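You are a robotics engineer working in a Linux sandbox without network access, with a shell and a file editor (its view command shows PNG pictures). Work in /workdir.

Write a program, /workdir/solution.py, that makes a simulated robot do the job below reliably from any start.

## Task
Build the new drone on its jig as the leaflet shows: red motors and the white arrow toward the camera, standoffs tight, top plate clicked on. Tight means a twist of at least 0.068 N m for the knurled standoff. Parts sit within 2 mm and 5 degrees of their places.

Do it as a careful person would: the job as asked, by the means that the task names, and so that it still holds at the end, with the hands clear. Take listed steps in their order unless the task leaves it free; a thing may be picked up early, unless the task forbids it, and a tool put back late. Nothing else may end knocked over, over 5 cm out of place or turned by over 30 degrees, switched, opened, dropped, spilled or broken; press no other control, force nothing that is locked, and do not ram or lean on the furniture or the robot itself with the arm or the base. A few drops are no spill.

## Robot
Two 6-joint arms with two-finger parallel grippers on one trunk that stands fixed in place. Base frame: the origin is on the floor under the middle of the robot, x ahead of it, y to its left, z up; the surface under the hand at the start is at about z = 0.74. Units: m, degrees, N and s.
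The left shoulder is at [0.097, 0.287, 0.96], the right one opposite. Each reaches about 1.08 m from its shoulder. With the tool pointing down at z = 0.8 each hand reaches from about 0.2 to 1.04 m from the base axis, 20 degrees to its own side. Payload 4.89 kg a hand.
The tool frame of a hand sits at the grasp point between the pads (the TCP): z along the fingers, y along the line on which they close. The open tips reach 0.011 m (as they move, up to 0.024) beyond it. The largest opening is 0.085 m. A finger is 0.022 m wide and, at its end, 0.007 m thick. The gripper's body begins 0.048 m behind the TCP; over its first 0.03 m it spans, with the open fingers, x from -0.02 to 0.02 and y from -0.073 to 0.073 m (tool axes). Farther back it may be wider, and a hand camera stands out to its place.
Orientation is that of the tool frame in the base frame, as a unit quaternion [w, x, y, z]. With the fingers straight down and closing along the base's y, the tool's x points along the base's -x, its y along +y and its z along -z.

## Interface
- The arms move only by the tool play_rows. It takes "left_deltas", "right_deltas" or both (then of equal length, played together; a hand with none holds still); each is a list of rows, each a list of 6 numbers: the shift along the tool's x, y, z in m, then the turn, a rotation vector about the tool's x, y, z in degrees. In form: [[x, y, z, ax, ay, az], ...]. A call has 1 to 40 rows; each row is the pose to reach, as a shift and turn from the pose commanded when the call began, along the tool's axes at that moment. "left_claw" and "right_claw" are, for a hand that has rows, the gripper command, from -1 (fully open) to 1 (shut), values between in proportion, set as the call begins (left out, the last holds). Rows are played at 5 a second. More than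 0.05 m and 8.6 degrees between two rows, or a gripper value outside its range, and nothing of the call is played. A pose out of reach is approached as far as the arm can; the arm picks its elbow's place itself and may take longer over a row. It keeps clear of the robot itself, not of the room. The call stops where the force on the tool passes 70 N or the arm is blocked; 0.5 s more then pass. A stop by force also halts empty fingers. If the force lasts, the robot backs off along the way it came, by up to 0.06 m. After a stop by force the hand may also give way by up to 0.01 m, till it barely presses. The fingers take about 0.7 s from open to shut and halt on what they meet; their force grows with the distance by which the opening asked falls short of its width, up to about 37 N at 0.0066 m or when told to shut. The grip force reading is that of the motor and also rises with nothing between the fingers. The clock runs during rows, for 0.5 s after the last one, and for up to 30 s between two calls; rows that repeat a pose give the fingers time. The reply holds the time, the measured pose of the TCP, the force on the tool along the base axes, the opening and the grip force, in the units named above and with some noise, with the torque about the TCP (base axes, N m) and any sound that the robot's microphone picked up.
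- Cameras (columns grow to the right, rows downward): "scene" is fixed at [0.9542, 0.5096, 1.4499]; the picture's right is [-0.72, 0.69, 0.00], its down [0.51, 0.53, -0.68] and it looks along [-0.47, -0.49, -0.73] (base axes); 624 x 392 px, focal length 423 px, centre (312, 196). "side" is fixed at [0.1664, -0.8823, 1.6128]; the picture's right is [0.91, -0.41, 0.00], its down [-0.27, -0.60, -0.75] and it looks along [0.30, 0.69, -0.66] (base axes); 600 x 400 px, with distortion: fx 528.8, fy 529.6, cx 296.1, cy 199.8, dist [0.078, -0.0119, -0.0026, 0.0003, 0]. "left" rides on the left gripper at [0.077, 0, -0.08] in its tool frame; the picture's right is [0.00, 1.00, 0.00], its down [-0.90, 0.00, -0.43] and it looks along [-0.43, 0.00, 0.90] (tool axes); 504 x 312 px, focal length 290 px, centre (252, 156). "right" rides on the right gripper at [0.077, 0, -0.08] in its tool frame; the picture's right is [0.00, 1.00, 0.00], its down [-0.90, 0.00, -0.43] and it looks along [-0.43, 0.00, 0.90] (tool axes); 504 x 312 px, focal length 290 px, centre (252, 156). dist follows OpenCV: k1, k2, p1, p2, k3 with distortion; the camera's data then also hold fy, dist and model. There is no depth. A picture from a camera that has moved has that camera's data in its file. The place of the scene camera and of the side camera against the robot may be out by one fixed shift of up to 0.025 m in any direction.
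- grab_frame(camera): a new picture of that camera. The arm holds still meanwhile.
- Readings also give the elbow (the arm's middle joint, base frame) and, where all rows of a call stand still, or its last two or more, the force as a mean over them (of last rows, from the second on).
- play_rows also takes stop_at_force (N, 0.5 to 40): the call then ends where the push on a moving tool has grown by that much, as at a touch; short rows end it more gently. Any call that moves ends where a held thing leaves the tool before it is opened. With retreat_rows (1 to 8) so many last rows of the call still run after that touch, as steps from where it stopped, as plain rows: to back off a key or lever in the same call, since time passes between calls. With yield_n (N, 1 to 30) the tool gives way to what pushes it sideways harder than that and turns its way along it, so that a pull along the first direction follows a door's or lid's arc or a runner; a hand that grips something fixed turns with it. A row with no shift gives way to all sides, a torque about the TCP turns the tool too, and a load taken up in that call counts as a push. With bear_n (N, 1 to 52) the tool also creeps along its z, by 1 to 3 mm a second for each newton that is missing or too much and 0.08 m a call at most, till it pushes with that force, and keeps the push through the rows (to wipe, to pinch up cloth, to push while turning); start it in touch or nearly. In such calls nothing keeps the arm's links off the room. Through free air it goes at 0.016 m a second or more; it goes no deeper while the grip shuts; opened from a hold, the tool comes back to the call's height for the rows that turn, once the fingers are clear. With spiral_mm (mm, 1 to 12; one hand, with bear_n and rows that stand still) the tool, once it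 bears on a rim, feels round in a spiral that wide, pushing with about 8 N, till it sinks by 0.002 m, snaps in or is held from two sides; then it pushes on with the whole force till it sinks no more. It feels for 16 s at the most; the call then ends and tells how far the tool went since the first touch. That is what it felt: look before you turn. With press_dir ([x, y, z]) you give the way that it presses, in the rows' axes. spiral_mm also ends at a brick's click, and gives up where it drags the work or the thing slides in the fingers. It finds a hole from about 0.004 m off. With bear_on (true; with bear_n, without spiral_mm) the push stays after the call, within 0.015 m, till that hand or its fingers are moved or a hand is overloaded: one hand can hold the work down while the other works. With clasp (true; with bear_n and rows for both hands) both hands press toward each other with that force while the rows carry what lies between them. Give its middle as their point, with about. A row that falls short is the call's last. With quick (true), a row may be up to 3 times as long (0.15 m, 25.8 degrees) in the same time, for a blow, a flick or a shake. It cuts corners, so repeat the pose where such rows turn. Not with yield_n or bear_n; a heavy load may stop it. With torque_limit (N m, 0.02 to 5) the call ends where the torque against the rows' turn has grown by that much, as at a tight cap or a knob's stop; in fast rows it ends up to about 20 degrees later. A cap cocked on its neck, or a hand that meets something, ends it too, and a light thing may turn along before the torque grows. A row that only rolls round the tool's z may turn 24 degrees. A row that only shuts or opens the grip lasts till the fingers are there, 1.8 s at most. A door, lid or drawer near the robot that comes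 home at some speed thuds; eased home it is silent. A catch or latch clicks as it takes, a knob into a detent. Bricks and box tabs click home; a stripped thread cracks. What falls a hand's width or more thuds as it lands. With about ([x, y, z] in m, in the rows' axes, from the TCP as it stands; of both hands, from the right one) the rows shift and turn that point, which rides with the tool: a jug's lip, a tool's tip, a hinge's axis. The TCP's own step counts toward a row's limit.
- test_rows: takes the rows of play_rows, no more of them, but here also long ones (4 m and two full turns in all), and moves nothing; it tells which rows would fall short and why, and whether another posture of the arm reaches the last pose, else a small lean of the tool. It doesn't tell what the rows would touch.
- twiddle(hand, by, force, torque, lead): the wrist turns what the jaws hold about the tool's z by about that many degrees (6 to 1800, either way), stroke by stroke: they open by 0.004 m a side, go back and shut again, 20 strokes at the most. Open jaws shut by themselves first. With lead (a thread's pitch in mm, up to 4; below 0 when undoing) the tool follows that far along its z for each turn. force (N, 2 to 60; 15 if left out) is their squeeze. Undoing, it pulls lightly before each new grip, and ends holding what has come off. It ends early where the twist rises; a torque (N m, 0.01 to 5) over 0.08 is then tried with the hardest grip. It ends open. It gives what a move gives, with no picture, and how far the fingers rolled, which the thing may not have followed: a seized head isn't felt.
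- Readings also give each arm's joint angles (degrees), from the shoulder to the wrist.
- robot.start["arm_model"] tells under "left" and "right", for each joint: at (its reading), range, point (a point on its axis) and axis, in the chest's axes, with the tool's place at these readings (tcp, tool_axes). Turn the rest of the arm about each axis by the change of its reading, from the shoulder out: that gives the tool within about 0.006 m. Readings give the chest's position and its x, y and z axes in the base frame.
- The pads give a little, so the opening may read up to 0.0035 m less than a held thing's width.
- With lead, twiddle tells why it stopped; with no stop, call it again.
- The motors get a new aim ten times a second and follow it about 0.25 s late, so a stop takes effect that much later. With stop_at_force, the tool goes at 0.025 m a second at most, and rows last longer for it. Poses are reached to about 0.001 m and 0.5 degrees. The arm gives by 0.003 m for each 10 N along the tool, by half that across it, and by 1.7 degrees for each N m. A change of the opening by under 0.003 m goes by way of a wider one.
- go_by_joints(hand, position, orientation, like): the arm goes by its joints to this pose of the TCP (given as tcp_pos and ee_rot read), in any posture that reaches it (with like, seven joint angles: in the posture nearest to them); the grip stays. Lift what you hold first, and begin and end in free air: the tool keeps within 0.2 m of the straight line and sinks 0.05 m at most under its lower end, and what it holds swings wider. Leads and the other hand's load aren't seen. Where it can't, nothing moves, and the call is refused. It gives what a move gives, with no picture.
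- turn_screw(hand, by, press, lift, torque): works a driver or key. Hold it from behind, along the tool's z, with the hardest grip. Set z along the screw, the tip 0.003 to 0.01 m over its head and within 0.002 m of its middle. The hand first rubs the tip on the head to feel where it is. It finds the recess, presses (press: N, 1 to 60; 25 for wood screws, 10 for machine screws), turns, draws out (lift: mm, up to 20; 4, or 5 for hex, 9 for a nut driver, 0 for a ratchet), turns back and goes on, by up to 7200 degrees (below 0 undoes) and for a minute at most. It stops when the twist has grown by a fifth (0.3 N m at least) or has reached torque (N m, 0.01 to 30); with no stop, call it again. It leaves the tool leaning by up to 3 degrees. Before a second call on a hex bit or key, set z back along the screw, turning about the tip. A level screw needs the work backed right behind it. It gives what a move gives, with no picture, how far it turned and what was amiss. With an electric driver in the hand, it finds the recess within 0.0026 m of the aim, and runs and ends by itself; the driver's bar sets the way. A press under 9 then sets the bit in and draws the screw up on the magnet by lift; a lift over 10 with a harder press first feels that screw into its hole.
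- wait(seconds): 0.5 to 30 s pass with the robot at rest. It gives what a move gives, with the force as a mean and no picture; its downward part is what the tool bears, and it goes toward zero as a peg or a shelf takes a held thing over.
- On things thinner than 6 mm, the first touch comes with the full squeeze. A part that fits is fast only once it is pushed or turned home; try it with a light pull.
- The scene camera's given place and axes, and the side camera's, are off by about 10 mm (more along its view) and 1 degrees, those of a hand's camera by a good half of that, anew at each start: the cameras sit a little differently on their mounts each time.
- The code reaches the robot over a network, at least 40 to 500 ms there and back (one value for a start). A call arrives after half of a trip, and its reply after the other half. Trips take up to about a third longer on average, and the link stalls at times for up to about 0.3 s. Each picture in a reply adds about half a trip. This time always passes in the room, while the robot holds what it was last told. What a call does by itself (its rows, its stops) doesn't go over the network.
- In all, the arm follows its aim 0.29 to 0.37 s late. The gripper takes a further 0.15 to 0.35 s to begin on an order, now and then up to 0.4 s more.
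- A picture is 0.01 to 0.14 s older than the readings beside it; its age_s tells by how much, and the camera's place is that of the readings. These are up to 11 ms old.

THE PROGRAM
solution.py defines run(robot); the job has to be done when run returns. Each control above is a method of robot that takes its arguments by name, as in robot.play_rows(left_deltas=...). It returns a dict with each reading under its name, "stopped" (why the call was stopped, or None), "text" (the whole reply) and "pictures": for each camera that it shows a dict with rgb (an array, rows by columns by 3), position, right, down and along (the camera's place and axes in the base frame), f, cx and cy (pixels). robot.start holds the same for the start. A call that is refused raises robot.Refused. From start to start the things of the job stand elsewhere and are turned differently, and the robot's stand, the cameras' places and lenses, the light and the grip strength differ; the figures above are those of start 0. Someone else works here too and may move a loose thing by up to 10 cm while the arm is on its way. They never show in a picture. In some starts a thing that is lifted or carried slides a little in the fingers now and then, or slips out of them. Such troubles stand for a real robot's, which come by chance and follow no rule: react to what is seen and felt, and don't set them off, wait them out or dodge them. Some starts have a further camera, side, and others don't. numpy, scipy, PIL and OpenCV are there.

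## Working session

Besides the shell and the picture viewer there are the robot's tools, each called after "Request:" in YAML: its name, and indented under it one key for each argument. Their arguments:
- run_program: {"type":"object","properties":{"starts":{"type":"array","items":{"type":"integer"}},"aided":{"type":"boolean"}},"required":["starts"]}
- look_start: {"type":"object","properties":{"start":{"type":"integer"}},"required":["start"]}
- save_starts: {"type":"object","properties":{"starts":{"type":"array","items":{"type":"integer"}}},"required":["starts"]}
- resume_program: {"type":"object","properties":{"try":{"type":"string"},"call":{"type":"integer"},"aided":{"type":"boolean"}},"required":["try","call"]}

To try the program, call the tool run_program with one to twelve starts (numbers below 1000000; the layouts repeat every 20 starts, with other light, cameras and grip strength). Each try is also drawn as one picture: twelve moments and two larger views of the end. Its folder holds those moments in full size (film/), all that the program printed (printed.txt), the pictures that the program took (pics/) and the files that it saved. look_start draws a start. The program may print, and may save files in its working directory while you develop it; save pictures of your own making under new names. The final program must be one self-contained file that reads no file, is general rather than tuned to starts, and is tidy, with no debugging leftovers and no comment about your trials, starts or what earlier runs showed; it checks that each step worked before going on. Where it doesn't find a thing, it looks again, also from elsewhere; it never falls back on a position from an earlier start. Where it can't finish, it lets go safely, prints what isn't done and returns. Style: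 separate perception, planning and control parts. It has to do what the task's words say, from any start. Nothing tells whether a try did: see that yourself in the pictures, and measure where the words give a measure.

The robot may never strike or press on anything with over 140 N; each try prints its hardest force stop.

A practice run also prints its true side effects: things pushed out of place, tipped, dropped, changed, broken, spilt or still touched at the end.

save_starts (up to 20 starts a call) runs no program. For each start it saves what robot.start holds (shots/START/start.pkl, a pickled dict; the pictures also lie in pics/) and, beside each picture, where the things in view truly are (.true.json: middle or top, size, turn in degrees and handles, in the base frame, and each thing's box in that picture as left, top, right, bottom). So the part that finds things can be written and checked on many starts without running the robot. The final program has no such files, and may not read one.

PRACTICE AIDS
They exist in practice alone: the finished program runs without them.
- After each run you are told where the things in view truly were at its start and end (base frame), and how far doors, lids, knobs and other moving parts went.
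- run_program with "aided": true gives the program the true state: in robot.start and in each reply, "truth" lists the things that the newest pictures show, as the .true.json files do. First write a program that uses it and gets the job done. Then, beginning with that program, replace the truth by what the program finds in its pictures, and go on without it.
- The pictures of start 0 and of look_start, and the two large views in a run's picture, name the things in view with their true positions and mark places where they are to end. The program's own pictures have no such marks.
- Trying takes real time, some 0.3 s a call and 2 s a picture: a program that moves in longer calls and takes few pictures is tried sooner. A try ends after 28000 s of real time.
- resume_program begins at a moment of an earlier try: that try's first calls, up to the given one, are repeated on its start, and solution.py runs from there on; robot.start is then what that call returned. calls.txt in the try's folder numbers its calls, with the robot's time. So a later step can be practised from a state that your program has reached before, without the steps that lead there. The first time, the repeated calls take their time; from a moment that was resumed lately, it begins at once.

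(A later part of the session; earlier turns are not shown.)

```bash
cd /workdir; cat src/b_scene.py
```

```text
def lies(thing):
    return thing.shape in (STANDOFF, RED_ARM, BLUE_ARM) and tilt_of(thing.pose) > 45


def end_unevenness(pose, end, view, others):
    """How far the middle of one end of a standoff is from an evenly shaded face. Infinite where it is hidden."""
    spots = np.array([(x, y, 1) for x, y in itertools.product(np.arange(-2, 2.1, 0.5), repeat=2) if np.hypot(x, y) < 2.4])
    points = apply(pose, spots * (1, 1, end))
    if not view.shows(points, others).all():
        return np.inf
    tones = cv2.remap(view.balanced[..., :2].sum(2), view.project(points)[None].astype(np.float32), None, cv2.INTER_LINEAR)[0]
    return np.std(tones - spots @ np.linalg.lstsq(spots, tones, rcond=None)[0]) / max(tones.mean(), 1)


class Load(Thing):
    """A part in the fingers, with its pose in the tool's frame.

    One picture says little about depth and lean. These are taken from the moment of gripping,
    and changed only where a later picture shows that the part has slid.
    """

    def __init__(self, shape, origin, view, width):
        super().__init__(shape, inverse(view.tool) @ origin)
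        self.origin, self.width, self.pivot = origin, width, UP * (tip_reach(width) - 5)
        self.score, self.pose = self.fit(self.pose, view.in_hand(), pinned=True)
        self.unpinned = self.fit(self.pose, view.in_hand())[1]

    def fit(self, pose, view, pinned=False):
        """The score and the pose of the fit that begins at this pose."""
        firmness = (3, 1, 0.03, 0.05, 0.05, 0.01 if self.shape is STANDOFF else 2) if pinned else (3, 1, 3, 0.3, 3, 0.3)
        pose = fit_pose(self.shape, pose, [view], (5, 4, 3, 2, 2), firmness=firmness)
        return agreement(self.shape, pose, [view])[0], pose

    def follow(self, view):
        """Corrects the pose from a new picture. Returns whether the picture bears it out."""
        view = view.in_hand()
        score, now = self.fit(self.unpinned, view)
        if score < 0.8 * self.score:
            slides = itertools.product((0, -4, 4), (0, 5), range(-14, 15, 7), range(-12, 13, 4))
            starts = [shifted(turned_about(self.unpinned, self.pivot, (0, lean, yaw)), (x, 0, z)) for x, z, lean, yaw in slides]
            _, now = max((self.fit(start, view) for start in starts), key=lambda fit: fit[0])
        slide = now @ inverse(self.unpinned)
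        kept, slid = (self.fit(pose, view, pinned=True) for pose in (self.pose, slide @ self.pose))
        sunk = (apply(slide, self.pivot) - self.pivot)[2]
        if slid[0] > kept[0] + 0.1 or not -2 < sunk < 1.3 or np.linalg.norm(turn_of(slide)) > 3.5:
            kept, self.unpinned = slid, now
        score, self.pose = kept
        return score > 0.62 * self.score


class Scene:
    """What stands where: the jig and its fixed company, the loose parts, and the parts built in."""

    def __init__(self, jig, views):
        self.jig, self.table = jig, jig[2, 3]
        self.fixed = [Thing(JIG, jig)] + find_holders(jig, views) + find_slopes(views, self.table)
        self.loose, self.built, self.last_seen = [], [], {}

    def things(self, *but):
        return [thing for thing in self.fixed + self.loose + self.built if thing not in but]

    def missing(self, shape):
        return KINDS[shape].count - sum(thing.shape is shape for thing in self.things())

    def over_the_jig(self, thing):
        return np.abs(apply(inverse(self.jig), thing.middle)[:2]).max() < JIG.blocks[0].half[0]

    def add_found(self, shapes, views):
        """Searches the views for things of these shapes, and keeps as many as are missing."""
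        for thing in find_things([KINDS[shape] for shape in shapes], views, self.table, self.fixed + self.built, self.loose + self.built):
            if self.missing(thing.shape) > 0:
                (self.fixed if thing.shape is CAMERA_BOX else self.loose).append(thing)

    def measure(self, thing, views):
        """Corrects a loose thing's pose from close views. Returns whether it is there; if not, it is sought in them."""
        others = self.things(thing)
        seen = rated(thing.shape, refine(thing.shape, thing.pose, views, (8, 5, 3, 2, 2, 2), others), views, others)
        self.last_seen[thing.shape] = thing.middle
        if seen.score < 0.6:
            found = find_things([KINDS[thing.shape]], views, self.table, self.fixed + self.built, [t for t in others if t not in self.fixed])
            if seen.score < 0.45 or (found and found[0].score > seen.score + 0.1):
                self.loose.remove(thing)
                self.loose += found[:1]
                return False
        thing.pose = seen.pose
        return True

    def track_frame(self, views):
        """Corrects the pose of the plates that carry the other parts; they have some play in the jig."""
        for plate in self.built:
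            if plate.shape in (BOTTOM, CLAMP_PLATE):
                others = self.things(plate)
                pose = fit_pose(plate.shape, plate.pose, views, (3, 2, 2), others, (0.3, 0.3, 0.3, 0.05, 0.05, 0.3))
                score, count = agreement(plate.shape, pose, views, others)
                if score > 0.5 and count > 100:
                    plate.pose = pose
```

```bash
cd /workdir; cat src/b_fit.py src/b_jig.py
```

```text
# ======================================================================================
# Perception
# ======================================================================================
class View:
    """One picture of a hand's camera, with the pose of the tool when it was taken."""

    def __init__(self, picture, tool, mount, width):
        self.rgb, self.tool, self.mount = picture["rgb"], tool, mount
        self.f, self.centre = picture["f"], np.array([picture["cx"], picture["cy"]]) - 0.5
        self.size = np.array(self.rgb.shape[1::-1])
        self.fingers = finger_shape(round(width))
        smooth = cv2.GaussianBlur(self.rgb.astype(np.float32), (0, 0), 0.6)
        self.slopes = [cv2.Scharr(smooth, cv2.CV_32F, *order) / 32 for order in ((1, 0), (0, 1))]

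    @property
    def camera(self):
        return self.tool @ self.mount.pose

    @property
    def balanced(self):
        """The picture without the camera's colour cast."""
        return cv2.GaussianBlur(self.rgb.astype(np.float32), (0, 0), 0.6) * np.float32(self.mount.gains)

    def in_hand(self):
        """The same view in the tool's frame, for what the hand holds."""
        view = copy.copy(self)
        view.tool = np.eye(4)
        return view

    def project(self, points):
        p = apply(inverse(self.camera), points)
        return p[..., :2] / np.maximum(p[..., 2:], 1.0) * self.f + self.centre

    def rays(self, pixels):
        flat = (np.asarray(pixels, float) - self.centre) / self.f
        return np.concatenate([flat, np.ones_like(flat[..., :1])], -1) @ self.camera[:3, :3].T

    def on_level(self, pixels, z):
        rays, eye = self.rays(pixels), self.camera[:3, 3]
        return eye + rays * ((z - eye[2]) / rays[..., 2:])

    def shows(self, points, others=(), border=3):
        """Which points lie in the picture, not behind the fingers or the other things."""
        pixels = self.project(points)
        free = ((pixels > border) & (pixels < self.size - 1 - border)).all(-1)
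        for shape, pose, margin in [(self.fingers, self.tool, 0.8)] + [(t.shape, t.pose, 0.0) for t in others]:
            if free.any():
                back = inverse(pose)
                free[free] = ~shape.hides(apply(back, points[free]), apply(back, self.camera[:3, 3]), margin)
        return free

    def edge_maps(self):
        """For eight directions of the normal, how near each pixel is to such an edge (0 to 1)."""
        maps = []
        for angle in np.arange(8) * np.pi / 8:
            c, s = np.float32(np.cos(angle)), np.float32(np.sin(angle))
            across = np.linalg.norm(self.slopes[0] * c + self.slopes[1] * s, axis=2)
            along = np.linalg.norm(self.slopes[0] * s - self.slopes[1] * c, axis=2)
            strength = np.clip((across - 2 * along - 2) / 10, 0, 1)
            maps.append(cv2.GaussianBlur(cv2.dilate(strength, np.ones((3, 3))), (0, 0), 1.2))
        return (np.array(maps) * 255).astype(np.uint8)

    def quick_look(self, points, tangents, shown=True):
        """For each row of points: how many of them lie on an edge along their tangent, and how many are in the picture."""
        pixels = self.project(points)
        along = self.project(points + tangents) - pixels
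        sector = np.round(np.arctan2(-along[..., 0], along[..., 1]) * 8 / np.pi).astype(int) % 8
        inside = ((pixels > 0) & (pixels < self.size - 1)).all(-1) & shown
        column, row = np.moveaxis(np.round(np.where(inside[..., None], pixels, 0)).astype(int), -1, 0)
        return np.array([(self.edge_maps[sector, row, column] * inside).sum(-1) / 255, inside.sum(-1)])

    def nearest_edges(self, pixels, normals, reach):
        """For each pixel, the offset along its normal of the best edge within reach, and its strength."""
        offsets = np.arange(-reach - 0.5, reach + 0.6, 0.5)
        grid = (pixels[:, None] + offsets[None, :, None] * normals[:, None]).astype(np.float32)
        gx, gy = (cv2.remap(s, grid, None, cv2.INTER_CUBIC) for s in self.slopes)
        nx, ny = normals[:, 0, None, None], normals[:, 1, None, None]
        across, along = np.linalg.norm(gx * nx + gy * ny, axis=2), np.linalg.norm(gx * ny - gy * nx, axis=2)
        middle = across[:, 1:-1]
        peak = (middle >= across[:, :-2]) & (middle > across[:, 2:]) & (middle > 1.5 * along[:, 1:-1])
        best = np.argmax(peak * np.sqrt(middle) * np.exp(-(offsets[1:-1] / reach) ** 2), axis=1)
        row = np.arange(len(best))
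        before, at, after = (across[row, best + k] for k in range(3))
        fine = 0.25 * (after - before) / np.maximum(2 * at - before - after, 1e-6)
        return offsets[best + 1] + np.clip(fine, -0.25, 0.25), at * peak[row, best]


class Mount:
    """Where a camera sits on its hand, and the gains that take its colour cast away."""

    def __init__(self):
        self.pose, self.gains = NOMINAL_MOUNT.copy(), np.ones(3)


def visible_edges(shape, pose, view, others=()):
    """The shape's edge samples that the view shows: indices, points, pixels, normals, trust."""
    eye = apply(inverse(pose), view.camera[:3, 3])
    points, tangents, out, shown = shape.edges_from(eye)
    outside = points + 0.15 * np.c_[out[:, :2], np.abs(out[:, 2])]
    shown[shown] = ~shape.hides_own(outside[shown], shape.owner[shown], eye)
    world = apply(pose, points)
    shown[shown] = view.shows(world[shown], others)
    index = np.flatnonzero(shown)
    world, pixels = world[index], view.project(world[index])

    def image_step(vectors):
        return view.project(world + vectors @ pose[:3, :3].T) - pixels

    along = unit(image_step(tangents[index] * 0.1))
    normals = np.c_[along[:, 1], -along[:, 0]]
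    normals *= np.where(dot(normals, image_step(out[index] * 0.1)) < 0, -1, 1)[:, None]
    # The two rims of a thin plate blur into each other when they are a pixel or two apart.
    twin = np.abs(dot(image_step(shape.rows[index, 11:12] * UP), normals))
    side_shows = dot(shape.rows[index, 6:9], eye - points[index]) > 0
    trust = np.where(side_shows & (twin > 0.6) & (twin < 3), 0.25, 1.0)
    return index, world, pixels, normals, trust


def edge_equations(shape, pose, view, reach, others=()):
    """Matches the shape's edges in one view: points, pixels per mm of each, offsets, weights."""
    index, world, pixels, normals, trust = visible_edges(shape, pose, view, others)
    if not len(index):
        return index, world, world, trust, trust
    offsets, strength = view.nearest_edges(pixels, normals, reach)
    camera = view.camera
    p = apply(inverse(camera), world)
    gain = np.c_[normals, -dot(normals, p[:, :2]) / p[:, 2]] * (view.f / p[:, 2:])
    return index, world, gain @ camera[:3, :3].T, offsets, trust * np.clip((strength - 2) / 8, 0, 1)


def pose_rows(world, gain, pivot):
    """How a shift, and a turn about the pivot, move each matched edge in the picture."""
    return np.c_[gain, np.radians(np.cross(world - pivot, gain))]


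def robust(offsets, scale):
    return 1 / (1 + (offsets / scale) ** 2) ** 2


def fit_pose(shape, pose, views, reaches=(5, 4, 3, 2, 2, 2), others=(), firmness=None):
    """Moves the shape till its edges lie on those in the views.

    firmness gives, for the shifts and turns along the base axes, how far (mm, degrees) the
    first pose may be out.
    """
    first = pose
    middle = shape.rows[:, :3].mean(0)
    prior = np.diag(1 / np.square(firmness if firmness is not None else [30, 30, 30, 30, 30, 30], dtype=float))
    for reach in reaches:
        pivot = apply(pose, middle)
        found = [edge_equations(shape, pose, view, reach, others) for view in views]
        world, gain, offsets, weights = (np.concatenate([f[k] for f in found]) for k in range(1, 5))
        rows = pose_rows(world, gain, pivot)
        drift = np.r_[pivot - apply(first, middle), turn_of(pose @ inverse(first))]
        step = np.zeros(6)
        for scale in (reach, reach / 2, reach / 3):
            weighted = rows.T * (weights * robust(offsets - rows @ step, scale))
            step = np.linalg.solve(weighted @ rows + prior + np.eye(6) * 0.02, weighted @ offsets - prior @ drift)
        pose = shifted(turned_about(pose, pivot, step[3:]), step[:3])
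    return pose


def agreement(shape, pose, views, others=()):
    """The share of the shape's edges in sight that the pictures bear out, and how many are in sight."""
    found = [edge_equations(shape, pose, view, 2, others) for view in views]
    offsets, weights = (np.concatenate([f[k] for f in found]) for k in (3, 4))
    return float(np.mean(np.minimum(weights * 4, 1) * robust(offsets, 1.4))) if len(offsets) else 0.0, len(offsets)


# For each colour: ranges of hue (degrees), each with the least saturation and brightness.
COLOURS = {"red": [(335, 14, 0.4, 30)], "blue": [(205, 260, 0.36, 20)], "lime": [(66, 100, 0.45, 50)],
           "brass": [(39, 68, 0.42, 50), (33, 39, 0.58, 60)], "orange": [(18, 38, 0.68, 60)]}


def round_kernel(size):
    return cv2.getStructuringElement(cv2.MORPH_ELLIPSE, (int(size) | 1,) * 2)


def colour_mask(view, colour):
    """The pixels of a colour. The purple spacers are joined into one patch; white is white on green."""
    picture, per_mm = view.balanced, view.f / (view.camera[2, 3] - TABLE)
    hsv = cv2.cvtColor(picture, cv2.COLOR_RGB2HSV)
    red, green, blue = cv2.split(picture)
    if colour == "purple":
        purple = np.minimum(red + 12, blue) - green
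        dots = (purple - cv2.GaussianBlur(np.maximum(purple, 0), (0, 0), 4 * per_mm) > 6) & (purple > 9)
        dots &= green < cv2.GaussianBlur(green, (0, 0), 4 * per_mm) - 10
        return cv2.dilate(dots.astype(np.uint8), round_kernel(24 * per_mm))
    if colour == "white":
        least = picture.min(2)
        bright = cv2.morphologyEx(least, cv2.MORPH_TOPHAT, round_kernel(15 * per_mm)) > 0.3 * least
        return (bright & (hsv[..., 1] < 0.2) & (cv2.GaussianBlur(green - red, (0, 0), 7 * per_mm) > 5)).astype(np.uint8)
    mask = np.any([((hsv[..., 0] - low) % 360 < (high - low) % 360) & (hsv[..., 1:] > least).all(-1)
                   for low, high, *least in COLOURS[colour]], axis=0).astype(np.uint8)
    if colour != "brass":
        mask = cv2.morphologyEx(mask, cv2.MORPH_CLOSE, round_kernel(7 * per_mm))
    mask = cv2.drawContours(mask, cv2.findContours(mask, cv2.RETR_EXTERNAL, cv2.CHAIN_APPROX_SIMPLE)[0], -1, 1, -1)
    return cv2.morphologyEx(mask, cv2.MORPH_OPEN, round_kernel(3 * per_mm))


def spots(view, colour, z, least, most, paired=False):
    """The middles of the whole patches of a colour, taken to lie at height z, with an area (mm2) in the given range.

    With paired, a long patch is taken for two that touch.
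    """
    count, labels, stats, _ = cv2.connectedComponentsWithStats(colour_mask(view, colour))
    points = []
    for label, (left, top, width, height, _) in zip(range(1, count), stats[1:]):
        if min(left, top) == 0 or (view.size == (left + width, top + height)).any():
            continue
        pixels = np.argwhere(labels[top:top + height, left:left + width] == label)[:, ::-1] + (left, top)
        depth = apply(inverse(view.camera), view.on_level(pixels.mean(0), z))[2]
        pixel_area, patches = depth * abs(depth) / view.f ** 2, [pixels]
        if paired and len(pixels) * pixel_area > 2.5 * least:
            ways, sizes, _ = np.linalg.svd(pixels - pixels.mean(0), full_matrices=False)
            patches = [pixels[ways[:, 0] < 0], pixels[ways[:, 0] >= 0]] if sizes[0] > 1.7 * sizes[1] else patches
        points += [view.on_level(patch.mean(0), z) for patch in patches if least < len(patch) * pixel_area < most]
    return points


def find_jig(view):
    """The jig's pose from its green cradle and its two red ones, or None."""
    best, best_score = None, 0.4
    reds, greens = spots(view, "red", TABLE + 27, 250, 2000), spots(view, "lime", TABLE + 27, 250, 2000)
    for (left, right), green in itertools.product(itertools.permutations(reds, 2), greens):
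        across = left - right
        pose = frame((left + right) / 2 * (1, 1, 0) + UP * TABLE, np.degrees(np.arctan2(-across[0], across[1])))
        pose = pose @ frame((79, 0, 0))
        if abs(np.linalg.norm(across) - 158) < 15 and np.linalg.norm(apply(pose, (-69, 0, 27)) - green) < 12:
            pose = fit_pose(JIG, pose, [view], (7, 5, 3, 2), firmness=(30, 30, 30, 1, 1, 10))
            score, _ = agreement(JIG, pose, [view])
            if score > best_score:
                best, best_score = frame(pose[:3, 3], yaw_of(pose)), score
    return best


def jig_as_seen(jig, view):
    """Where the jig seems to be in a view whose camera may sit well off its place; None if that is unclear."""
    shifts = np.array(list(itertools.product(range(-20, 21, 10), range(-20, 21, 10), (-15, 0, 15)))) @ view.camera[:3, :3].T
    index, world, *_ = visible_edges(JIG, jig, view)
    tangents = np.cross(JIG.rows[index, 3:6], JIG.rows[index, 6:9]) @ jig[:3, :3].T
    matched, _ = view.quick_look(world + shifts[:, None], tangents)
    for start in [jig] + [shifted(jig, shift) for shift in shifts[np.argsort(-matched)[:5]]]:
        pose = fit_pose(JIG, start, [view], (10, 7, 5, 3, 2), firmness=(20, 20, 20, 1, 1, 2))
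        if agreement(JIG, pose, [view])[0] > 0.62:
            return pose
    return None


def calibrate(jig, views):
    """Fits the jig's pose and the cameras' mounts together. Returns the jig's pose."""
    mounts = list({id(view.mount): view.mount for view in views}.values())
    hints = [jig_as_seen(jig, view) for view in views]
    slack = np.r_[100, 100, 100, 0.02, 0.02, 100, np.tile([10, 10, 10, 1, 1, 1], len(mounts))]
    for reach in (0, 3, 2, 2, 2):
        rows, offsets, weights = [], [], []
        for view, hint in zip(views, hints):
            seen = jig if reach else hint
            if seen is None:
                continue
            _, world, gain, offset, weight = edge_equations(JIG, seen, view, reach or 2)
            offset = offset + dot(gain, world - apply(jig @ inverse(seen), world))
            row, camera = np.zeros((len(world), len(slack))), view.camera
            own, first = -pose_rows(world, gain, camera[:3, 3]), 6 + 6 * mounts.index(view.mount)
            row[:, :6] = pose_rows(world, gain, jig[:3, 3])
            row[:, first:first + 6] = np.c_[own[:, :3] @ camera[:3, :3], own[:, 3:] @ camera[:3, :3]]
            rows, offsets, weights = rows + [row], offsets + [offset], weights + [weight]
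        rows, offsets, weights = (np.concatenate(part) for part in (rows, offsets, weights))
        step = np.zeros(len(slack))
        for scale in (2, 1, 0.7) if reach else (30, 8, 4, 2, 1):
            weighted = rows.T * (weights * robust(offsets - rows @ step, scale))
            step = np.linalg.solve(weighted @ rows + np.diag(slack ** -2), weighted @ offsets)
        jig = frame(jig[:3, 3] + step[:3], yaw_of(jig) + step[5])
        for mount, change in zip(mounts, step[6:].reshape(-1, 6)):
            mount.pose = mount.pose @ screw(change[:3], change[3:])
    return jig


def balance_colours(jig, views):
    """Sets the gains of the views' camera so that the jig's white block comes out grey."""
    points = apply(jig, [(x, y, SEAT) for x in range(-12, 13, 4) for y in range(-12, 13, 4)])
    pixels = [np.round(view.project(points[view.shows(points)])).astype(int) for view in views]
    colours = np.vstack([view.rgb[p[:, 1], p[:, 0]] for view, p in zip(views, pixels)]).astype(float)
    colours = colours[colours.max(1) < 250]
    if len(colours) > 20:
        white = np.median(colours, axis=0)
        views[0].mount.gains = white.mean() / white


def find_holders(jig, views):
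    """Those of the jig's holders that the pictures show beside it."""
    return [Thing(shape, jig) for shape in HOLDERS if agreement(shape, jig, views)[0] > 0.2]


def find_slopes(views, table):
    """Leaflets and other tall printed things, as boards fitted to features seen in two pictures."""
    sift, matcher, points = cv2.SIFT_create(contrastThreshold=0.02), cv2.BFMatcher(), [np.zeros((0, 3))]
    features = [(view, *sift.detectAndCompute(cv2.cvtColor(view.rgb, cv2.COLOR_RGB2GRAY), None)) for view in views]
    for (one, keys_one, looks_one), (two, keys_two, looks_two) in itertools.combinations(features, 2):
        start, base = one.camera[:3, 3], (two.camera - one.camera)[:3, 3]
        if min(len(keys_one), len(keys_two)) < 2 or not 50 < np.linalg.norm(base) < 280:
            continue
        pairs = [m for m, n in matcher.knnMatch(looks_one, looks_two, k=2) if m.distance < 0.75 * n.distance]
        a = unit(one.rays(np.reshape([keys_one[m.queryIdx].pt for m in pairs], (-1, 2))))
        b = unit(two.rays(np.reshape([keys_two[m.trainIdx].pt for m in pairs], (-1, 2))))
        normal = np.cross(a, b)
        depth = dot(np.cross(base, b), normal) / np.maximum(dot(normal, normal), 1e-9)
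        sound = (np.abs(unit(normal) @ base) < 1.5) & (dot(normal, normal) > 0.02) & (depth > 100)
        points.append((start + a * depth[:, None])[sound])
    points = np.vstack(points)
    points = np.unique(points[(points[:, 2] > table + 45) & (points[:, 2] < table + 260)].round(), axis=0)
    boards, chance = [], np.random.default_rng(0)
    while len(points) >= 25:
        trios = points[chance.integers(len(points), size=(1500, 3))]
        normals = unit(np.cross(trios[:, 1] - trios[:, 0], trios[:, 2] - trios[:, 0]))
        near = np.abs(normals @ points.T - dot(normals, trios[:, 0])[:, None]) < 2
        near &= (np.abs(np.abs(normals[:, 2]) - 0.5) < 0.12)[:, None]
        inside = near[near.sum(1).argmax()]
        if inside.sum() < 25:
            break
        boards.append(board_through(points[inside], views, table))
        points = points[boards[-1].distance(points) > 12]
    return boards


def board_through(points, views, table):
    """A leaning board on the table through these points, wide enough for any place where a leaflet's sides may be."""
    middle = points.mean(0)
    normal = np.linalg.svd(points - middle, full_matrices=False)[2][2]
    normal = normal * np.sign(normal[2])
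    along = unit(np.cross(UP, normal))
    rise = np.cross(normal, along)
    pose = frame(middle - rise * (middle[2] - table) / rise[2])
    pose[:3, :3] = np.c_[along, rise, normal]
    low, high = np.percentile((points - middle) @ along, (1, 99))
    play = max(LEAFLET_WIDTH - (high - low), 0) / 2 + 5
    middles = (low + high) / 2 + np.arange(-play, play)
    sides = np.array([[(x + side * LEAFLET_WIDTH / 2, y, 0) for side in (-1, 1) for y in range(15, 200, 6)] for x in middles])
    matched, seen = sum(view.quick_look(apply(pose, sides), rise) for view in views)
    scores = matched / (seen + 20)
    first, last = middles[scores > scores.max() - 0.2][[0, -1]]
    board = Block((first + last) / 2, 150, LEAFLET_WIDTH + last - first + 8, 300, -40, 0, edges="")
    return Thing(Shape("leaflet", [board], skin_spacing=20), pose)
```

```bash
cd /workdir; cat src/c_kin.py src/c_plan.py
```

```text
# ======================================================================================
# Planning
# ======================================================================================
DOWN = frame(pitch=180)


class Kinematics:
    """An arm's joints, from the model that the robot gives."""

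    def __init__(self, model, readings, tool):
        chest, axes = np.array(readings["chest position"]), np.array(readings["chest axes"])
        used = np.linalg.norm(model["axis"], axis=1) > 0.5
        self.rest, self.limits = np.array(model["at"])[used], np.array(model["range"])[used]
        self.points = (np.array(model["point"])[used] @ axes + chest) * 1000
        self.axes = unit(np.array(model["axis"])[used] @ axes)
        self.tool = tool

    def forward(self, joints):
        """The tool's pose, and a point and the direction of each joint's axis."""
        chain, points, axes = np.eye(4), [], []
        for point, axis, change in zip(self.points, self.axes, np.radians(joints - self.rest)):
            points.append(apply(chain, point))
            axes.append(chain[:3, :3] @ axis)
            step = np.eye(4)
            step[:3, :3] = cv2.Rodrigues(axis * change)[0]
            step[:3, 3] = point - step[:3, :3] @ point
            chain = chain @ step
        return chain @ self.tool, np.array(points), np.array(axes)

    def solve(self, pose, margin=0.0):
        """The joint angles that reach the pose in the arm's usual posture, or None."""
        def bearing(tool):
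            return np.degrees(np.arctan2(*(tool[:2, 3] - self.points[0, :2])[::-1]))

        joints, swing = self.rest.copy(), wrap(bearing(pose) - bearing(self.tool))
        joints[0] += swing * self.axes[0, 2]
        joints[-1] += wrap(yaw_of(pose) - yaw_of(self.tool) - swing) * self.axes[-1, 2]
        for _ in range(25):
            tool, points, axes = self.forward(joints)
            error = np.r_[(pose - tool)[:3, 3] / 300, cv2.Rodrigues(pose[:3, :3] @ tool[:3, :3].T)[0].ravel()]
            if np.abs(error).max() < 1e-4:
                joints[-1] = wrap(joints[-1])
                inside = (joints > self.limits[:, 0] + margin) & (joints < self.limits[:, 1] - margin)
                return joints if inside.all() else None
            slopes = np.c_[np.cross(axes, tool[:3, 3] - points) / 300, axes].T
            step = np.linalg.solve(slopes.T @ slopes + 1e-5 * np.eye(6), slopes.T @ error)
            joints += np.degrees(step * min(1, 0.4 / np.abs(step).max()))
        return None

    def path(self, waypoints, step):
        """Rows along straight lines between the waypoints, within the limits of one row."""
        poses = []
        for a, b in zip(waypoints, waypoints[1:]):
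            if max(gap(a, b)) < 1e-3:
                continue
            start, end = self.solve(a, -3), self.solve(b, -3)
            if start is None or end is None:
                raise Trouble("a pose is out of the arm's reach")
            shares = np.linspace(0, 1, 13)
            turning = [a] + [self.forward(start + (end - start) * share)[0] for share in shares[1:-1]] + [b]
            turn = max(gap(p, q)[1] for p, q in zip(turning, turning[1:])) * 12
            count = int(max(1, np.ceil(gap(a, b)[0] / step), np.ceil(turn / 8.3)))
            for share in np.arange(1, count + 1) / count:
                pose = self.forward(start + (end - start) * share)[0] if share < 1 else b.copy()
                pose[:3, 3] = a[:3, 3] + (b - a)[:3, 3] * share
                poses.append(pose)
        return poses or list(waypoints[-1:])


def looking_at(point, distance, yaw, slant, mount=NOMINAL_MOUNT):
    """The tool pose whose camera sees the point from this distance, slant degrees off plumb."""
    tool = frame(yaw=yaw) @ frame(pitch=25.5 - slant) @ DOWN
    camera = tool @ mount
    return shifted(tool, np.asarray(point) - distance * camera[:3, 2] - camera[:3, 3])


SPREAD = 9.0


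class Grip:
    """A way to hold a shape: where the finger tips are on it, the tool's yaw, pitch and spin, and the width there.

    The fingers come down at the first of the openings, and let go at the second.
    """

    def __init__(self, tips, yaw, width, pitch=0.0, cost=0.0, release=SPREAD, spin=0.0):
        self.pose = frame(tips, yaw, pitch) @ DOWN @ frame((0, 0, -tip_reach(width)), spin)
        self.width, self.cost, self.openings = width, cost, (width + SPREAD, width + release)

    def changed(self, change, cost):
        """The same grip with the finger tips moved and turned in the tool's frame."""
        grip, tips = copy.copy(self), frame(UP * tip_reach(self.width))
        grip.pose, grip.cost = self.pose @ tips @ change @ inverse(tips), self.cost + cost
        return grip


def variants(grips, slide):
    """The grips, and for cramped places the same with the fingers slid aside or leaning."""
    return grips + [grip.changed(change, cost) for grip in grips for side in (-1, 1)
                    for change, cost in ((frame((side * slide, 0, 0)), 2), (frame(-UP * 3.5, pitch=side * 20), 3))]


def slanted_grip(yaw, slant):
    """Takes a lying standoff with the corner of the pads, so that the hand can also stand it up."""
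    corner = np.array([3.7, 0, 4 + 22 * np.sin(np.radians(slant))])
    return Grip(corner - apply(frame(pitch=-slant), (11, 0, 0)), yaw, 9.9, slant if yaw else -slant)


# The grips with which a part is built in leave its holes in sight of the camera. The others only serve to shift it.
ARM_GRIPS = [Grip((MOTOR - 5, 0, 8), 0, 27.6), Grip((MOTOR - 5, 0, 12), 0, 27.6, cost=0.5)]
GRIPS = {BOTTOM: [Grip((-56.5, 0, 9.5), 180, 21.8)], RED_ARM: ARM_GRIPS, BLUE_ARM: ARM_GRIPS,
         CLAMP_PLATE: [Grip((0, 0, 7.5), yaw, 31.1, release=4) for yaw in range(45, 360, 90)],
         STANDOFF: [Grip((0, 0, 14.5), yaw, 9.9) for yaw in range(0, 360, 20)],
         CONTROLLER: [Grip((0, 0, 2.5), yaw, 28) for yaw in range(0, 360, 90)],
         TOP: [Grip((0, 0, 11), yaw, 24) for yaw in (0, 180)]}
ARM_SHIFTING_GRIPS = (variants([Grip((MOTOR, 0, 11), yaw, 27.6) for yaw in range(0, 360, 30)], 6)
                      + [Grip((x, 0, 0.8), yaw, 13, cost=cost) for x, cost in ((83, 6), (55, 8)) for yaw in (0, 180)])
SHIFTING_GRIPS = {BOTTOM: variants(GRIPS[BOTTOM] + [Grip((-56.5, 0, 9.5), 0, 21.8, cost=1)], 8),
                  RED_ARM: ARM_SHIFTING_GRIPS, BLUE_ARM: ARM_SHIFTING_GRIPS, CLAMP_PLATE: variants(GRIPS[CLAMP_PLATE], 6),
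                  STANDOFF: variants(GRIPS[STANDOFF], 7), CONTROLLER: variants(GRIPS[CONTROLLER], 12),
                  TOP: variants(GRIPS[TOP] + [Grip((0, 0, 11), yaw, 30, cost=1) for yaw in (90, 270)], 10)}

# For standoffs and arms that lie on their side: grips to stand them up, and grips to shift them as they lie.
ARM_RAISING_GRIPS = [Grip((MOTOR, side * y, 18), side * yaw, 27.6, pitch, cost) for side in (-1, 1)
                     for y, yaw, pitch, cost in ((-3, 90, 58, 0), (-3, -90, -58, 0), (-5, 90, 76, 1))]
ARM_LYING_GRIPS = variants([Grip((x, side * -7, z), side * 90, width, 90, cost, spin=spin) for side in (-1, 1) for spin in (90, -90)
                            for x, z, width, cost in ((MOTOR, 19.4, 38.9, 1), (77, 3.1, 6.3, 2), (50, 2.2, 4.4, 4))], 7)
ARM_LYING_GRIPS += [Grip((MOTOR, side * -5, 18), side * 90, 27.6, 90, spin=spin) for side in (-1, 1) for spin in (0, 180)]
RAISING_GRIPS = {STANDOFF: [slanted_grip(0, 40), slanted_grip(180, 57)], RED_ARM: ARM_RAISING_GRIPS, BLUE_ARM: ARM_RAISING_GRIPS}
LYING_GRIPS = {STANDOFF: [Grip((2.7, 0, z), 0, 9.9, -90, abs(z - 12) / 8, spin=spin) for z in (12, 6, 18, 0, 24) for spin in (0, 180)]
               + [Grip((2.7, y, 11.8), 0, 23.6, -90, 2 + abs(y) / 8, spin=spin) for y in (0, 7, -7) for spin in (90, -90)],
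               RED_ARM: ARM_LYING_GRIPS, BLUE_ARM: ARM_LYING_GRIPS}


class Step:
    """A step of the leaflet.

    The part goes to a place given in the frame of the plate that carries it, turned by any multiple
    of period. key is the point of it that has to be aimed, and entry the height from which
    that point can meet something. Under the push it has to come to rest between low and high over the place.
    """

    def __init__(self, shape, base, place, period, entry, push, key=(0, 0, 0), low=-3.0, high=1.5):
        self.shape, self.base, self.place, self.period = shape, base, place, period
        self.entry, self.push, self.key, self.low, self.high = entry, push, np.array(key, float), low, high

    def goals(self, scene):
        base = next((thing.pose for thing in scene.built if thing.shape is self.base), scene.jig)
        quarters = round(wrap(yaw_of(scene.jig) - yaw_of(base)) / 90)
        origin = level(base, scene.table) @ frame(yaw=90 * quarters)
        return [origin @ self.place @ frame(yaw=yaw) for yaw in range(0, 360, self.period)]

    def error(self, scene, pose):
        """How far a part at this pose is from its place: sideways and upward at its key point, and by what angle."""
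        goal = min(self.goals(scene), key=lambda goal: gap(goal, pose)[1])
        miss = apply(pose, self.key) - apply(goal, self.key)
        return np.hypot(*miss[:2]), miss[2], tilt_of(pose) if self.shape is STANDOFF else gap(goal, pose)[1]


STEPS = ([Step(BOTTOM, JIG, frame((0, 0, 24)), 360, 8, 4, high=2.5)]
         + [Step(shape, BOTTOM, frame((0, 0, 27), yaw), 360, 15, 3, key=(STUD_HOLE, 0, 0), high=2.5)
            for shape, yaw in ((RED_ARM, 135), (RED_ARM, -135), (BLUE_ARM, 45), (BLUE_ARM, -45))]
         + [Step(CLAMP_PLATE, BOTTOM, frame((0, 0, 31)), 90, 11, 5)]
         + [Step(STANDOFF, BOTTOM, frame((sx * STUD, sy * STUD, 33.5)), 20, 10, 5, low=1.4, high=4.2) for sx, sy in CORNERS]
         + [Step(CONTROLLER, CLAMP_PLATE, frame((0, 0, 35.5)), 360, 12, 5), Step(TOP, BOTTOM, frame((0, 0, 51.5)), 180, 8, 6)])


def hand_things(tool, opening):
    return [Thing(finger_shape(round(opening)), tool), Thing(WRIST, tool)]


def room(tool, opening, things, table):
    """How near the hand comes to the things on its way down to this pose. The wrist needs more than the fingers."""
    fingers, wrist = hand_things(tool, opening)
    if lowest([fingers]) < table + 0.3 or lowest([wrist]) < table + 10:
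        return -1.0
    return min(min(clearance([fingers], things), clearance([wrist], things) - 8)
               for back in (0, 20, 45) for fingers, wrist in [hand_things(tool @ frame((0, 0, -back)), opening)])


def reaches(arm, tool, scene, margin=8):
    """Whether the arm gets to the pose with its joints clear of the table and the things."""
    joints = arm.solve(tool, margin)
    if joints is None:
        return False
    points = arm.forward(joints)[1][2:5]
    return points[:, 2].min() > scene.table + 110 and all(thing.distance(points).min() > 90 for thing in scene.fixed)


Move = collections.namedtuple("Move", "hand thing grip goal")


def best_move(scene, hands, things, grips, goals, ignore=()):
    """The best way to take one of the things to one of the goals (or just to grip it, with a goal of None), or None."""
    known = {}

    def once(function, pose, *key):
        key = (np.round(pose, 1).tobytes(), *key)
        if key not in known:
            known[key] = function()
        return known[key]

    def tools(move):
        return [pose @ move.grip.pose for pose in (move.thing.pose, move.goal) if pose is not None]

    def effort(move):
        yaws = [yaw_of(DOWN)] + [yaw_of(tool) for tool in tools(move)]
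        across = abs(move.thing.middle[1] - move.hand.arm.points[0, 1])
        return move.grip.cost + np.abs(wrap(np.diff(yaws))) @ (1 / 120, 1 / 200)[:len(yaws) - 1] + across / 300 + move.thing.trouble[move.grip]

    def space(move):
        others = scene.things(move.thing, *ignore)
        for tool in tools(move):
            if not once(lambda: all(reaches(move.hand.arm, raised(tool, z), scene) for z in (0, 50)), tool, move.hand):
                return -1.0
        return min(once(lambda: room(tool, opening, others, scene.table), tool, move.thing)
                   for tool, opening in zip(tools(move), move.grip.openings))

    best, best_space = None, 1.0
    moves = [move for move in map(Move._make, itertools.product(hands, things, grips, goals)) if move.thing.trouble[move.grip] < 3]
    for move in sorted(moves, key=effort):
        if space(move) > best_space + 0.5:
            best, best_space = move, space(move)
            if best_space > 6:
                break
    return best


def free_places(scene, thing, rest):
    """Poses on the mat in which a thing, resting like this, has plenty of space round it; the handiest first."""
    origin, cell = apply(scene.jig, (-400, -500, 0))[:2], 4.0

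    def cells(points):
        return np.clip((points[..., :2] - origin) / cell, 0, 249).astype(int)

    vacant = np.ones((250, 250), np.uint8)
    for other in scene.things(thing):
        vacant[tuple(cells(apply(other.pose, other.shape.skin)).T)] = 0
    field = cv2.distanceTransform(cv2.erode(vacant, np.ones((3, 3))), cv2.DIST_L2, 5) * cell
    spots = apply(scene.jig, [(x, y, 0) for x in range(-200, 101, 15) for y in range(-270, 271, 15)])
    found = []
    for yaw in range(0, 360, 30):
        pose = frame(yaw=yaw) @ rest
        pose = shifted(pose, -apply(pose, thing.shape.middle) * (1, 1, 0))
        outline = apply(pose, thing.shape.skin[::5])
        space = field[tuple(cells(spots[:, None] + outline).T)].min(0)
        inside = (np.abs(apply(inverse(scene.jig), spots[:, None] + outline)[..., :2] + (45, 0)) < (185, 295)).all((1, 2))
        way = np.linalg.norm(spots - thing.middle, axis=1) / 25 + abs(wrap(yaw - yaw_of(thing.pose))) / 60
        cost = np.where(inside & (space > 10), way - np.minimum(space, 36), np.inf)
        for _ in range(4):
            if np.isfinite(cost.min()):
                found.append((cost.min(), shifted(pose, spots[cost.argmin()])))
                cost[np.linalg.norm(spots - spots[cost.argmin()], axis=1) < 50] = np.inf
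    return [pose for _, pose in sorted(found, key=lambda entry: entry[0])]


def ways_to_shift(thing, may_raise):
    """Sets of grips, each with the pose over the table in which it lets the thing go. A slight lean rights itself."""
    if not lies(thing):
        return [(SHIFTING_GRIPS[thing.shape], frame())]
    if thing.shape is STANDOFF:
        raised_up, lying = frame(UP * 0.6, pitch=7), frame(UP * 4.9, pitch=90)
    else:
        side = np.sign(thing.pose[2, 1])
        raised_up, lying = frame(UP * 6.7, roll=28 * side), frame(UP * 6.6, pitch=-4, roll=90 * side)
    return [(RAISING_GRIPS[thing.shape], raised_up)] * may_raise + [(LYING_GRIPS[thing.shape], lying)]


def plan_shift(scene, hands, thing, goals, may_raise):
    """A move that puts the thing on a free place from which it can go on to one of the goals, or None.

    A thing that lies on its side is stood up if it may and can be; else it is laid where that is easy.
    """
    for grips, rest in ways_to_shift(thing, may_raise):
        first = best_move(scene, hands, [thing], grips, [None])
        for place in free_places(scene, thing, rest) if first else ():
            move = best_move(scene, [first.hand], [thing], [first.grip], [place])
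            if tilt_of(place) > 45:
                poses = [place] + [other_way_round(place)] * (thing.shape is STANDOFF)
                onward = [(pose, RAISING_GRIPS[thing.shape], [None]) for pose in poses]
            else:
                onward = [(level(place, scene.table), GRIPS[thing.shape], goals)]
            if move and all(best_move(scene, hands, [Thing(thing.shape, pose)], *more, [thing]) for pose, *more in onward):
                return move
    return None


def in_the_way(scene, hands, things, goals):
    """The loose things that keep the hands from taking one of the things to a goal."""
    move = best_move(scene, hands, things, GRIPS[things[0].shape], goals, scene.loose)
    tools = [pose @ move.grip.pose for pose in (move.thing.pose, move.goal)] if move else []
    return [other for other in scene.loose
            if any(other is not move.thing and room(tool, move.grip.width + SPREAD, [other], scene.table) < 3 for tool in tools)]


def other_way_round(pose):
    """A standoff's pose with its ends changed."""
    return pose @ frame((0, 0, 2 * STANDOFF.middle[2]), roll=180)


def plan_route(arm, start, goal, opening, load, scene):
    """Waypoints from start to goal, as low as is safe, or None. load is what the hand holds, if anything."""
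    def at(pose, z):
        return raised(pose, max(0.0, z - pose[2, 3]))

    def spare(pose):
        moving = hand_things(pose, opening) + ([Thing(load.shape, pose @ load.pose)] if load else [])
        return min(clearance(moving, things), lowest(moving) - scene.table - 36)

    things, hub, base = scene.things(), apply(scene.jig, (-80, 0, 0)), min(start[2, 3], goal[2, 3])
    for by_hub, z in itertools.product((False, True), base + np.array([0, 15, 30, 50, 80, 120, 180])):
        turning = [at(shifted(pose, np.r_[hub[:2] - pose[:2, 3], 0]), z) for pose in (start, goal)] if by_hub else []
        waypoints = [at(start, z)] + turning + [at(goal, z)]
        if all(arm.solve(pose, -1) is not None for pose in waypoints):
            needed = min(12, spare(waypoints[0]) - 1, spare(waypoints[-1]) - 1)
            if needed > 6 and all(spare(pose) > needed for pose in arm.path(waypoints, 15)):
                return waypoints + [goal]
    return None
```

```bash
cd /workdir; cat src/d_control.py
```

```text
# ======================================================================================
# Control
# ======================================================================================
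TWIST, THREAD_PITCH = 0.075, 0.5


class Trouble(Exception):
    """A step did not go as planned."""


class Link:
    """The robot's calls, the newest readings, and the sounds heard."""

    def __init__(self, robot):
        self.robot, self.readings, self.sounds = robot, robot.start, []

    @property
    def time(self):
        return self.readings["time"]

    def call(self, name, **arguments):
        try:
            reply = getattr(self.robot, name)(**arguments)
        except self.robot.Refused as refusal:
            raise Trouble(f"{name} was refused: {refusal}")
        if "time" in reply:
            self.readings = reply
        self.sounds += [line for line in reply["text"].splitlines() if line.startswith("heard")]
        return reply


class Hand:
    """One arm with its gripper and camera."""

    def __init__(self, link, side):
        self.link, self.side = link, side
        self.arm = Kinematics(link.readings["arm_model"][side], link.readings, self.pose)
        self.mount = Mount()
        self.load = None

    def reading(self, name):
        return np.array(self.link.readings[f"{self.side}_{name}"], float)

    @property
    def pose(self):
        pose = frame(self.reading("tcp_pos") * 1000)
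        pose[:3, :3] = Rotation.from_quat(np.roll(self.reading("ee_rot"), -1)).as_matrix()
        return pose

    @property
    def width(self):
        return float(self.reading("width")) * 1000

    @property
    def holds(self):
        return self.load is not None and self.width > self.load.width * 0.6

    def play(self, poses, opening=None, **options):
        """Leads the tool through the poses. Returns the reply of the last call made."""
        if opening is not None:
            options[f"{self.side}_claw"] = claw_command(opening)
        start = self.pose
        while True:
            steps = [inverse(start) @ pose for pose in poses[:40]]
            turns = [turn_of(step) for step in steps]
            count = next((k for k, turn in enumerate(turns) if np.linalg.norm(turn) > 165), len(steps))
            rows = [[*(step[:3, 3] / 1000), *turn] for step, turn in zip(steps[:count], turns)]
            reply = self.link.call("play_rows", **{f"{self.side}_deltas": np.round(rows, 6).tolist()}, **options)
            start, poses = poses[count - 1], poses[count:]
            if reply["stopped"] or not poses:
                return reply

    def travel(self, waypoints, opening=None, settle=0, step=45):
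        """Goes through free air along straight lines, turning the way that the wrist's range allows."""
        poses = self.arm.path([self.pose] + list(waypoints), step)
        reply = self.play(poses + poses[-1:] * settle, opening)
        if reply["stopped"] or gap(self.pose, poses[-1])[0] > 14:
            raise Trouble(f"the {self.side} hand stopped on its way: {reply['stopped'] or 'out of reach'}")

    def risen(self, height):
        """The pose this much higher, or as high as the arm reaches."""
        poses = (raised(self.pose, max(height, 0) * share) for share in (1, 0.8, 0.6, 0.4, 0.2))
        return next((pose for pose in poses if self.arm.solve(pose, 2) is not None), self.pose)

    def settle(self, goal, point=(0, 0, 0), within=0.5, tries=6):
        """Corrects the tool's pose by its readings till a point that rides with it is at its goal. Returns the miss."""
        for attempt in range(tries + 1):
            miss = apply(goal, point) - apply(self.pose, point)
            turn = turn_of(goal @ inverse(self.pose))
            if attempt == tries or (np.linalg.norm(miss * (1, 1, 0.6)) < within + 0.08 * attempt and np.linalg.norm(turn) < 0.7):
                return miss
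            pose = turned_about(self.pose, apply(self.pose, point), turn * (np.linalg.norm(turn) > 0.55))
            self.play([shifted(pose, miss * (1.0 if np.linalg.norm(miss) > 1.5 else 0.65))])

    def feel(self, shift, force=3.0, step=1.0, **options):
        """Moves slowly by a shift (base axes) till it meets something. Returns whether it did."""
        count = max(1, int(np.ceil(np.linalg.norm(shift) / step)))
        poses = [shifted(self.pose, np.multiply(shift, k / count)) for k in range(1, count + 1)]
        return bool(self.play(poses, stop_at_force=force, **options)["stopped"])

    def hold(self, opening=None, rows=2, **options):
        return self.play([self.pose] * rows, opening, **options)

    def press(self, force, shift=(0, 0, 0), **options):
        """Bears down with a force, while it moves sideways by a shift."""
        down = -UP @ self.pose[:3, :3]
        poses = [shifted(self.pose, np.multiply(shift, share)) for share in (0.5, 1, 1, 1)]
        self.play(poses, bear_n=force, press_dir=down.tolist(), **options)

    def roll(self, angle, twist):
        """Turns slowly about the tool's axis till the twist has grown by this much. Returns whether it did."""
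        poses = [self.pose @ frame(yaw=turn) for turn in np.arange(1.5, angle, 1.5)]
        return "torque" in (self.play(poses, torque_limit=twist)["stopped"] or "")

    def tighten(self):
        """Runs down the standoff between the open fingers, till slow strokes with the hardest grip meet the twist and more."""
        for _ in range(4):
            reply = self.link.call("twiddle", hand=self.side, by=1800, force=15, torque=TWIST + 0.01, lead=THREAD_PITCH)
            if "on nothing" in (reply["stopped"] or ""):
                raise Trouble("the standoff has left the fingers")
            home, opening = self.pose, self.width
            back = next((turn for turn in (40, 80) if all(self.arm.solve(home @ frame(yaw=end - turn), 3) is not None for end in (0, 80))), 0)
            self.travel([home @ frame(yaw=-back)])
            self.settle(home @ frame(yaw=-back), tries=2)
            self.hold(0)
            tight = self.roll(45, TWIST)
            if tight:
                self.roll(36, 1.6 * TWIST)
            self.hold(opening)
            self.travel([home])
            if tight:
                return
            self.settle(home, tries=2)
        raise Trouble("the standoff does not get tight")

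    def view(self):
        picture = self.link.call("grab_frame", camera=self.side)["pictures"][self.side]
        return View(picture, self.pose, self.mount, self.width)


def claw_command(opening):
    return float(np.clip(1 - opening / 42.5, -1, 1))
```

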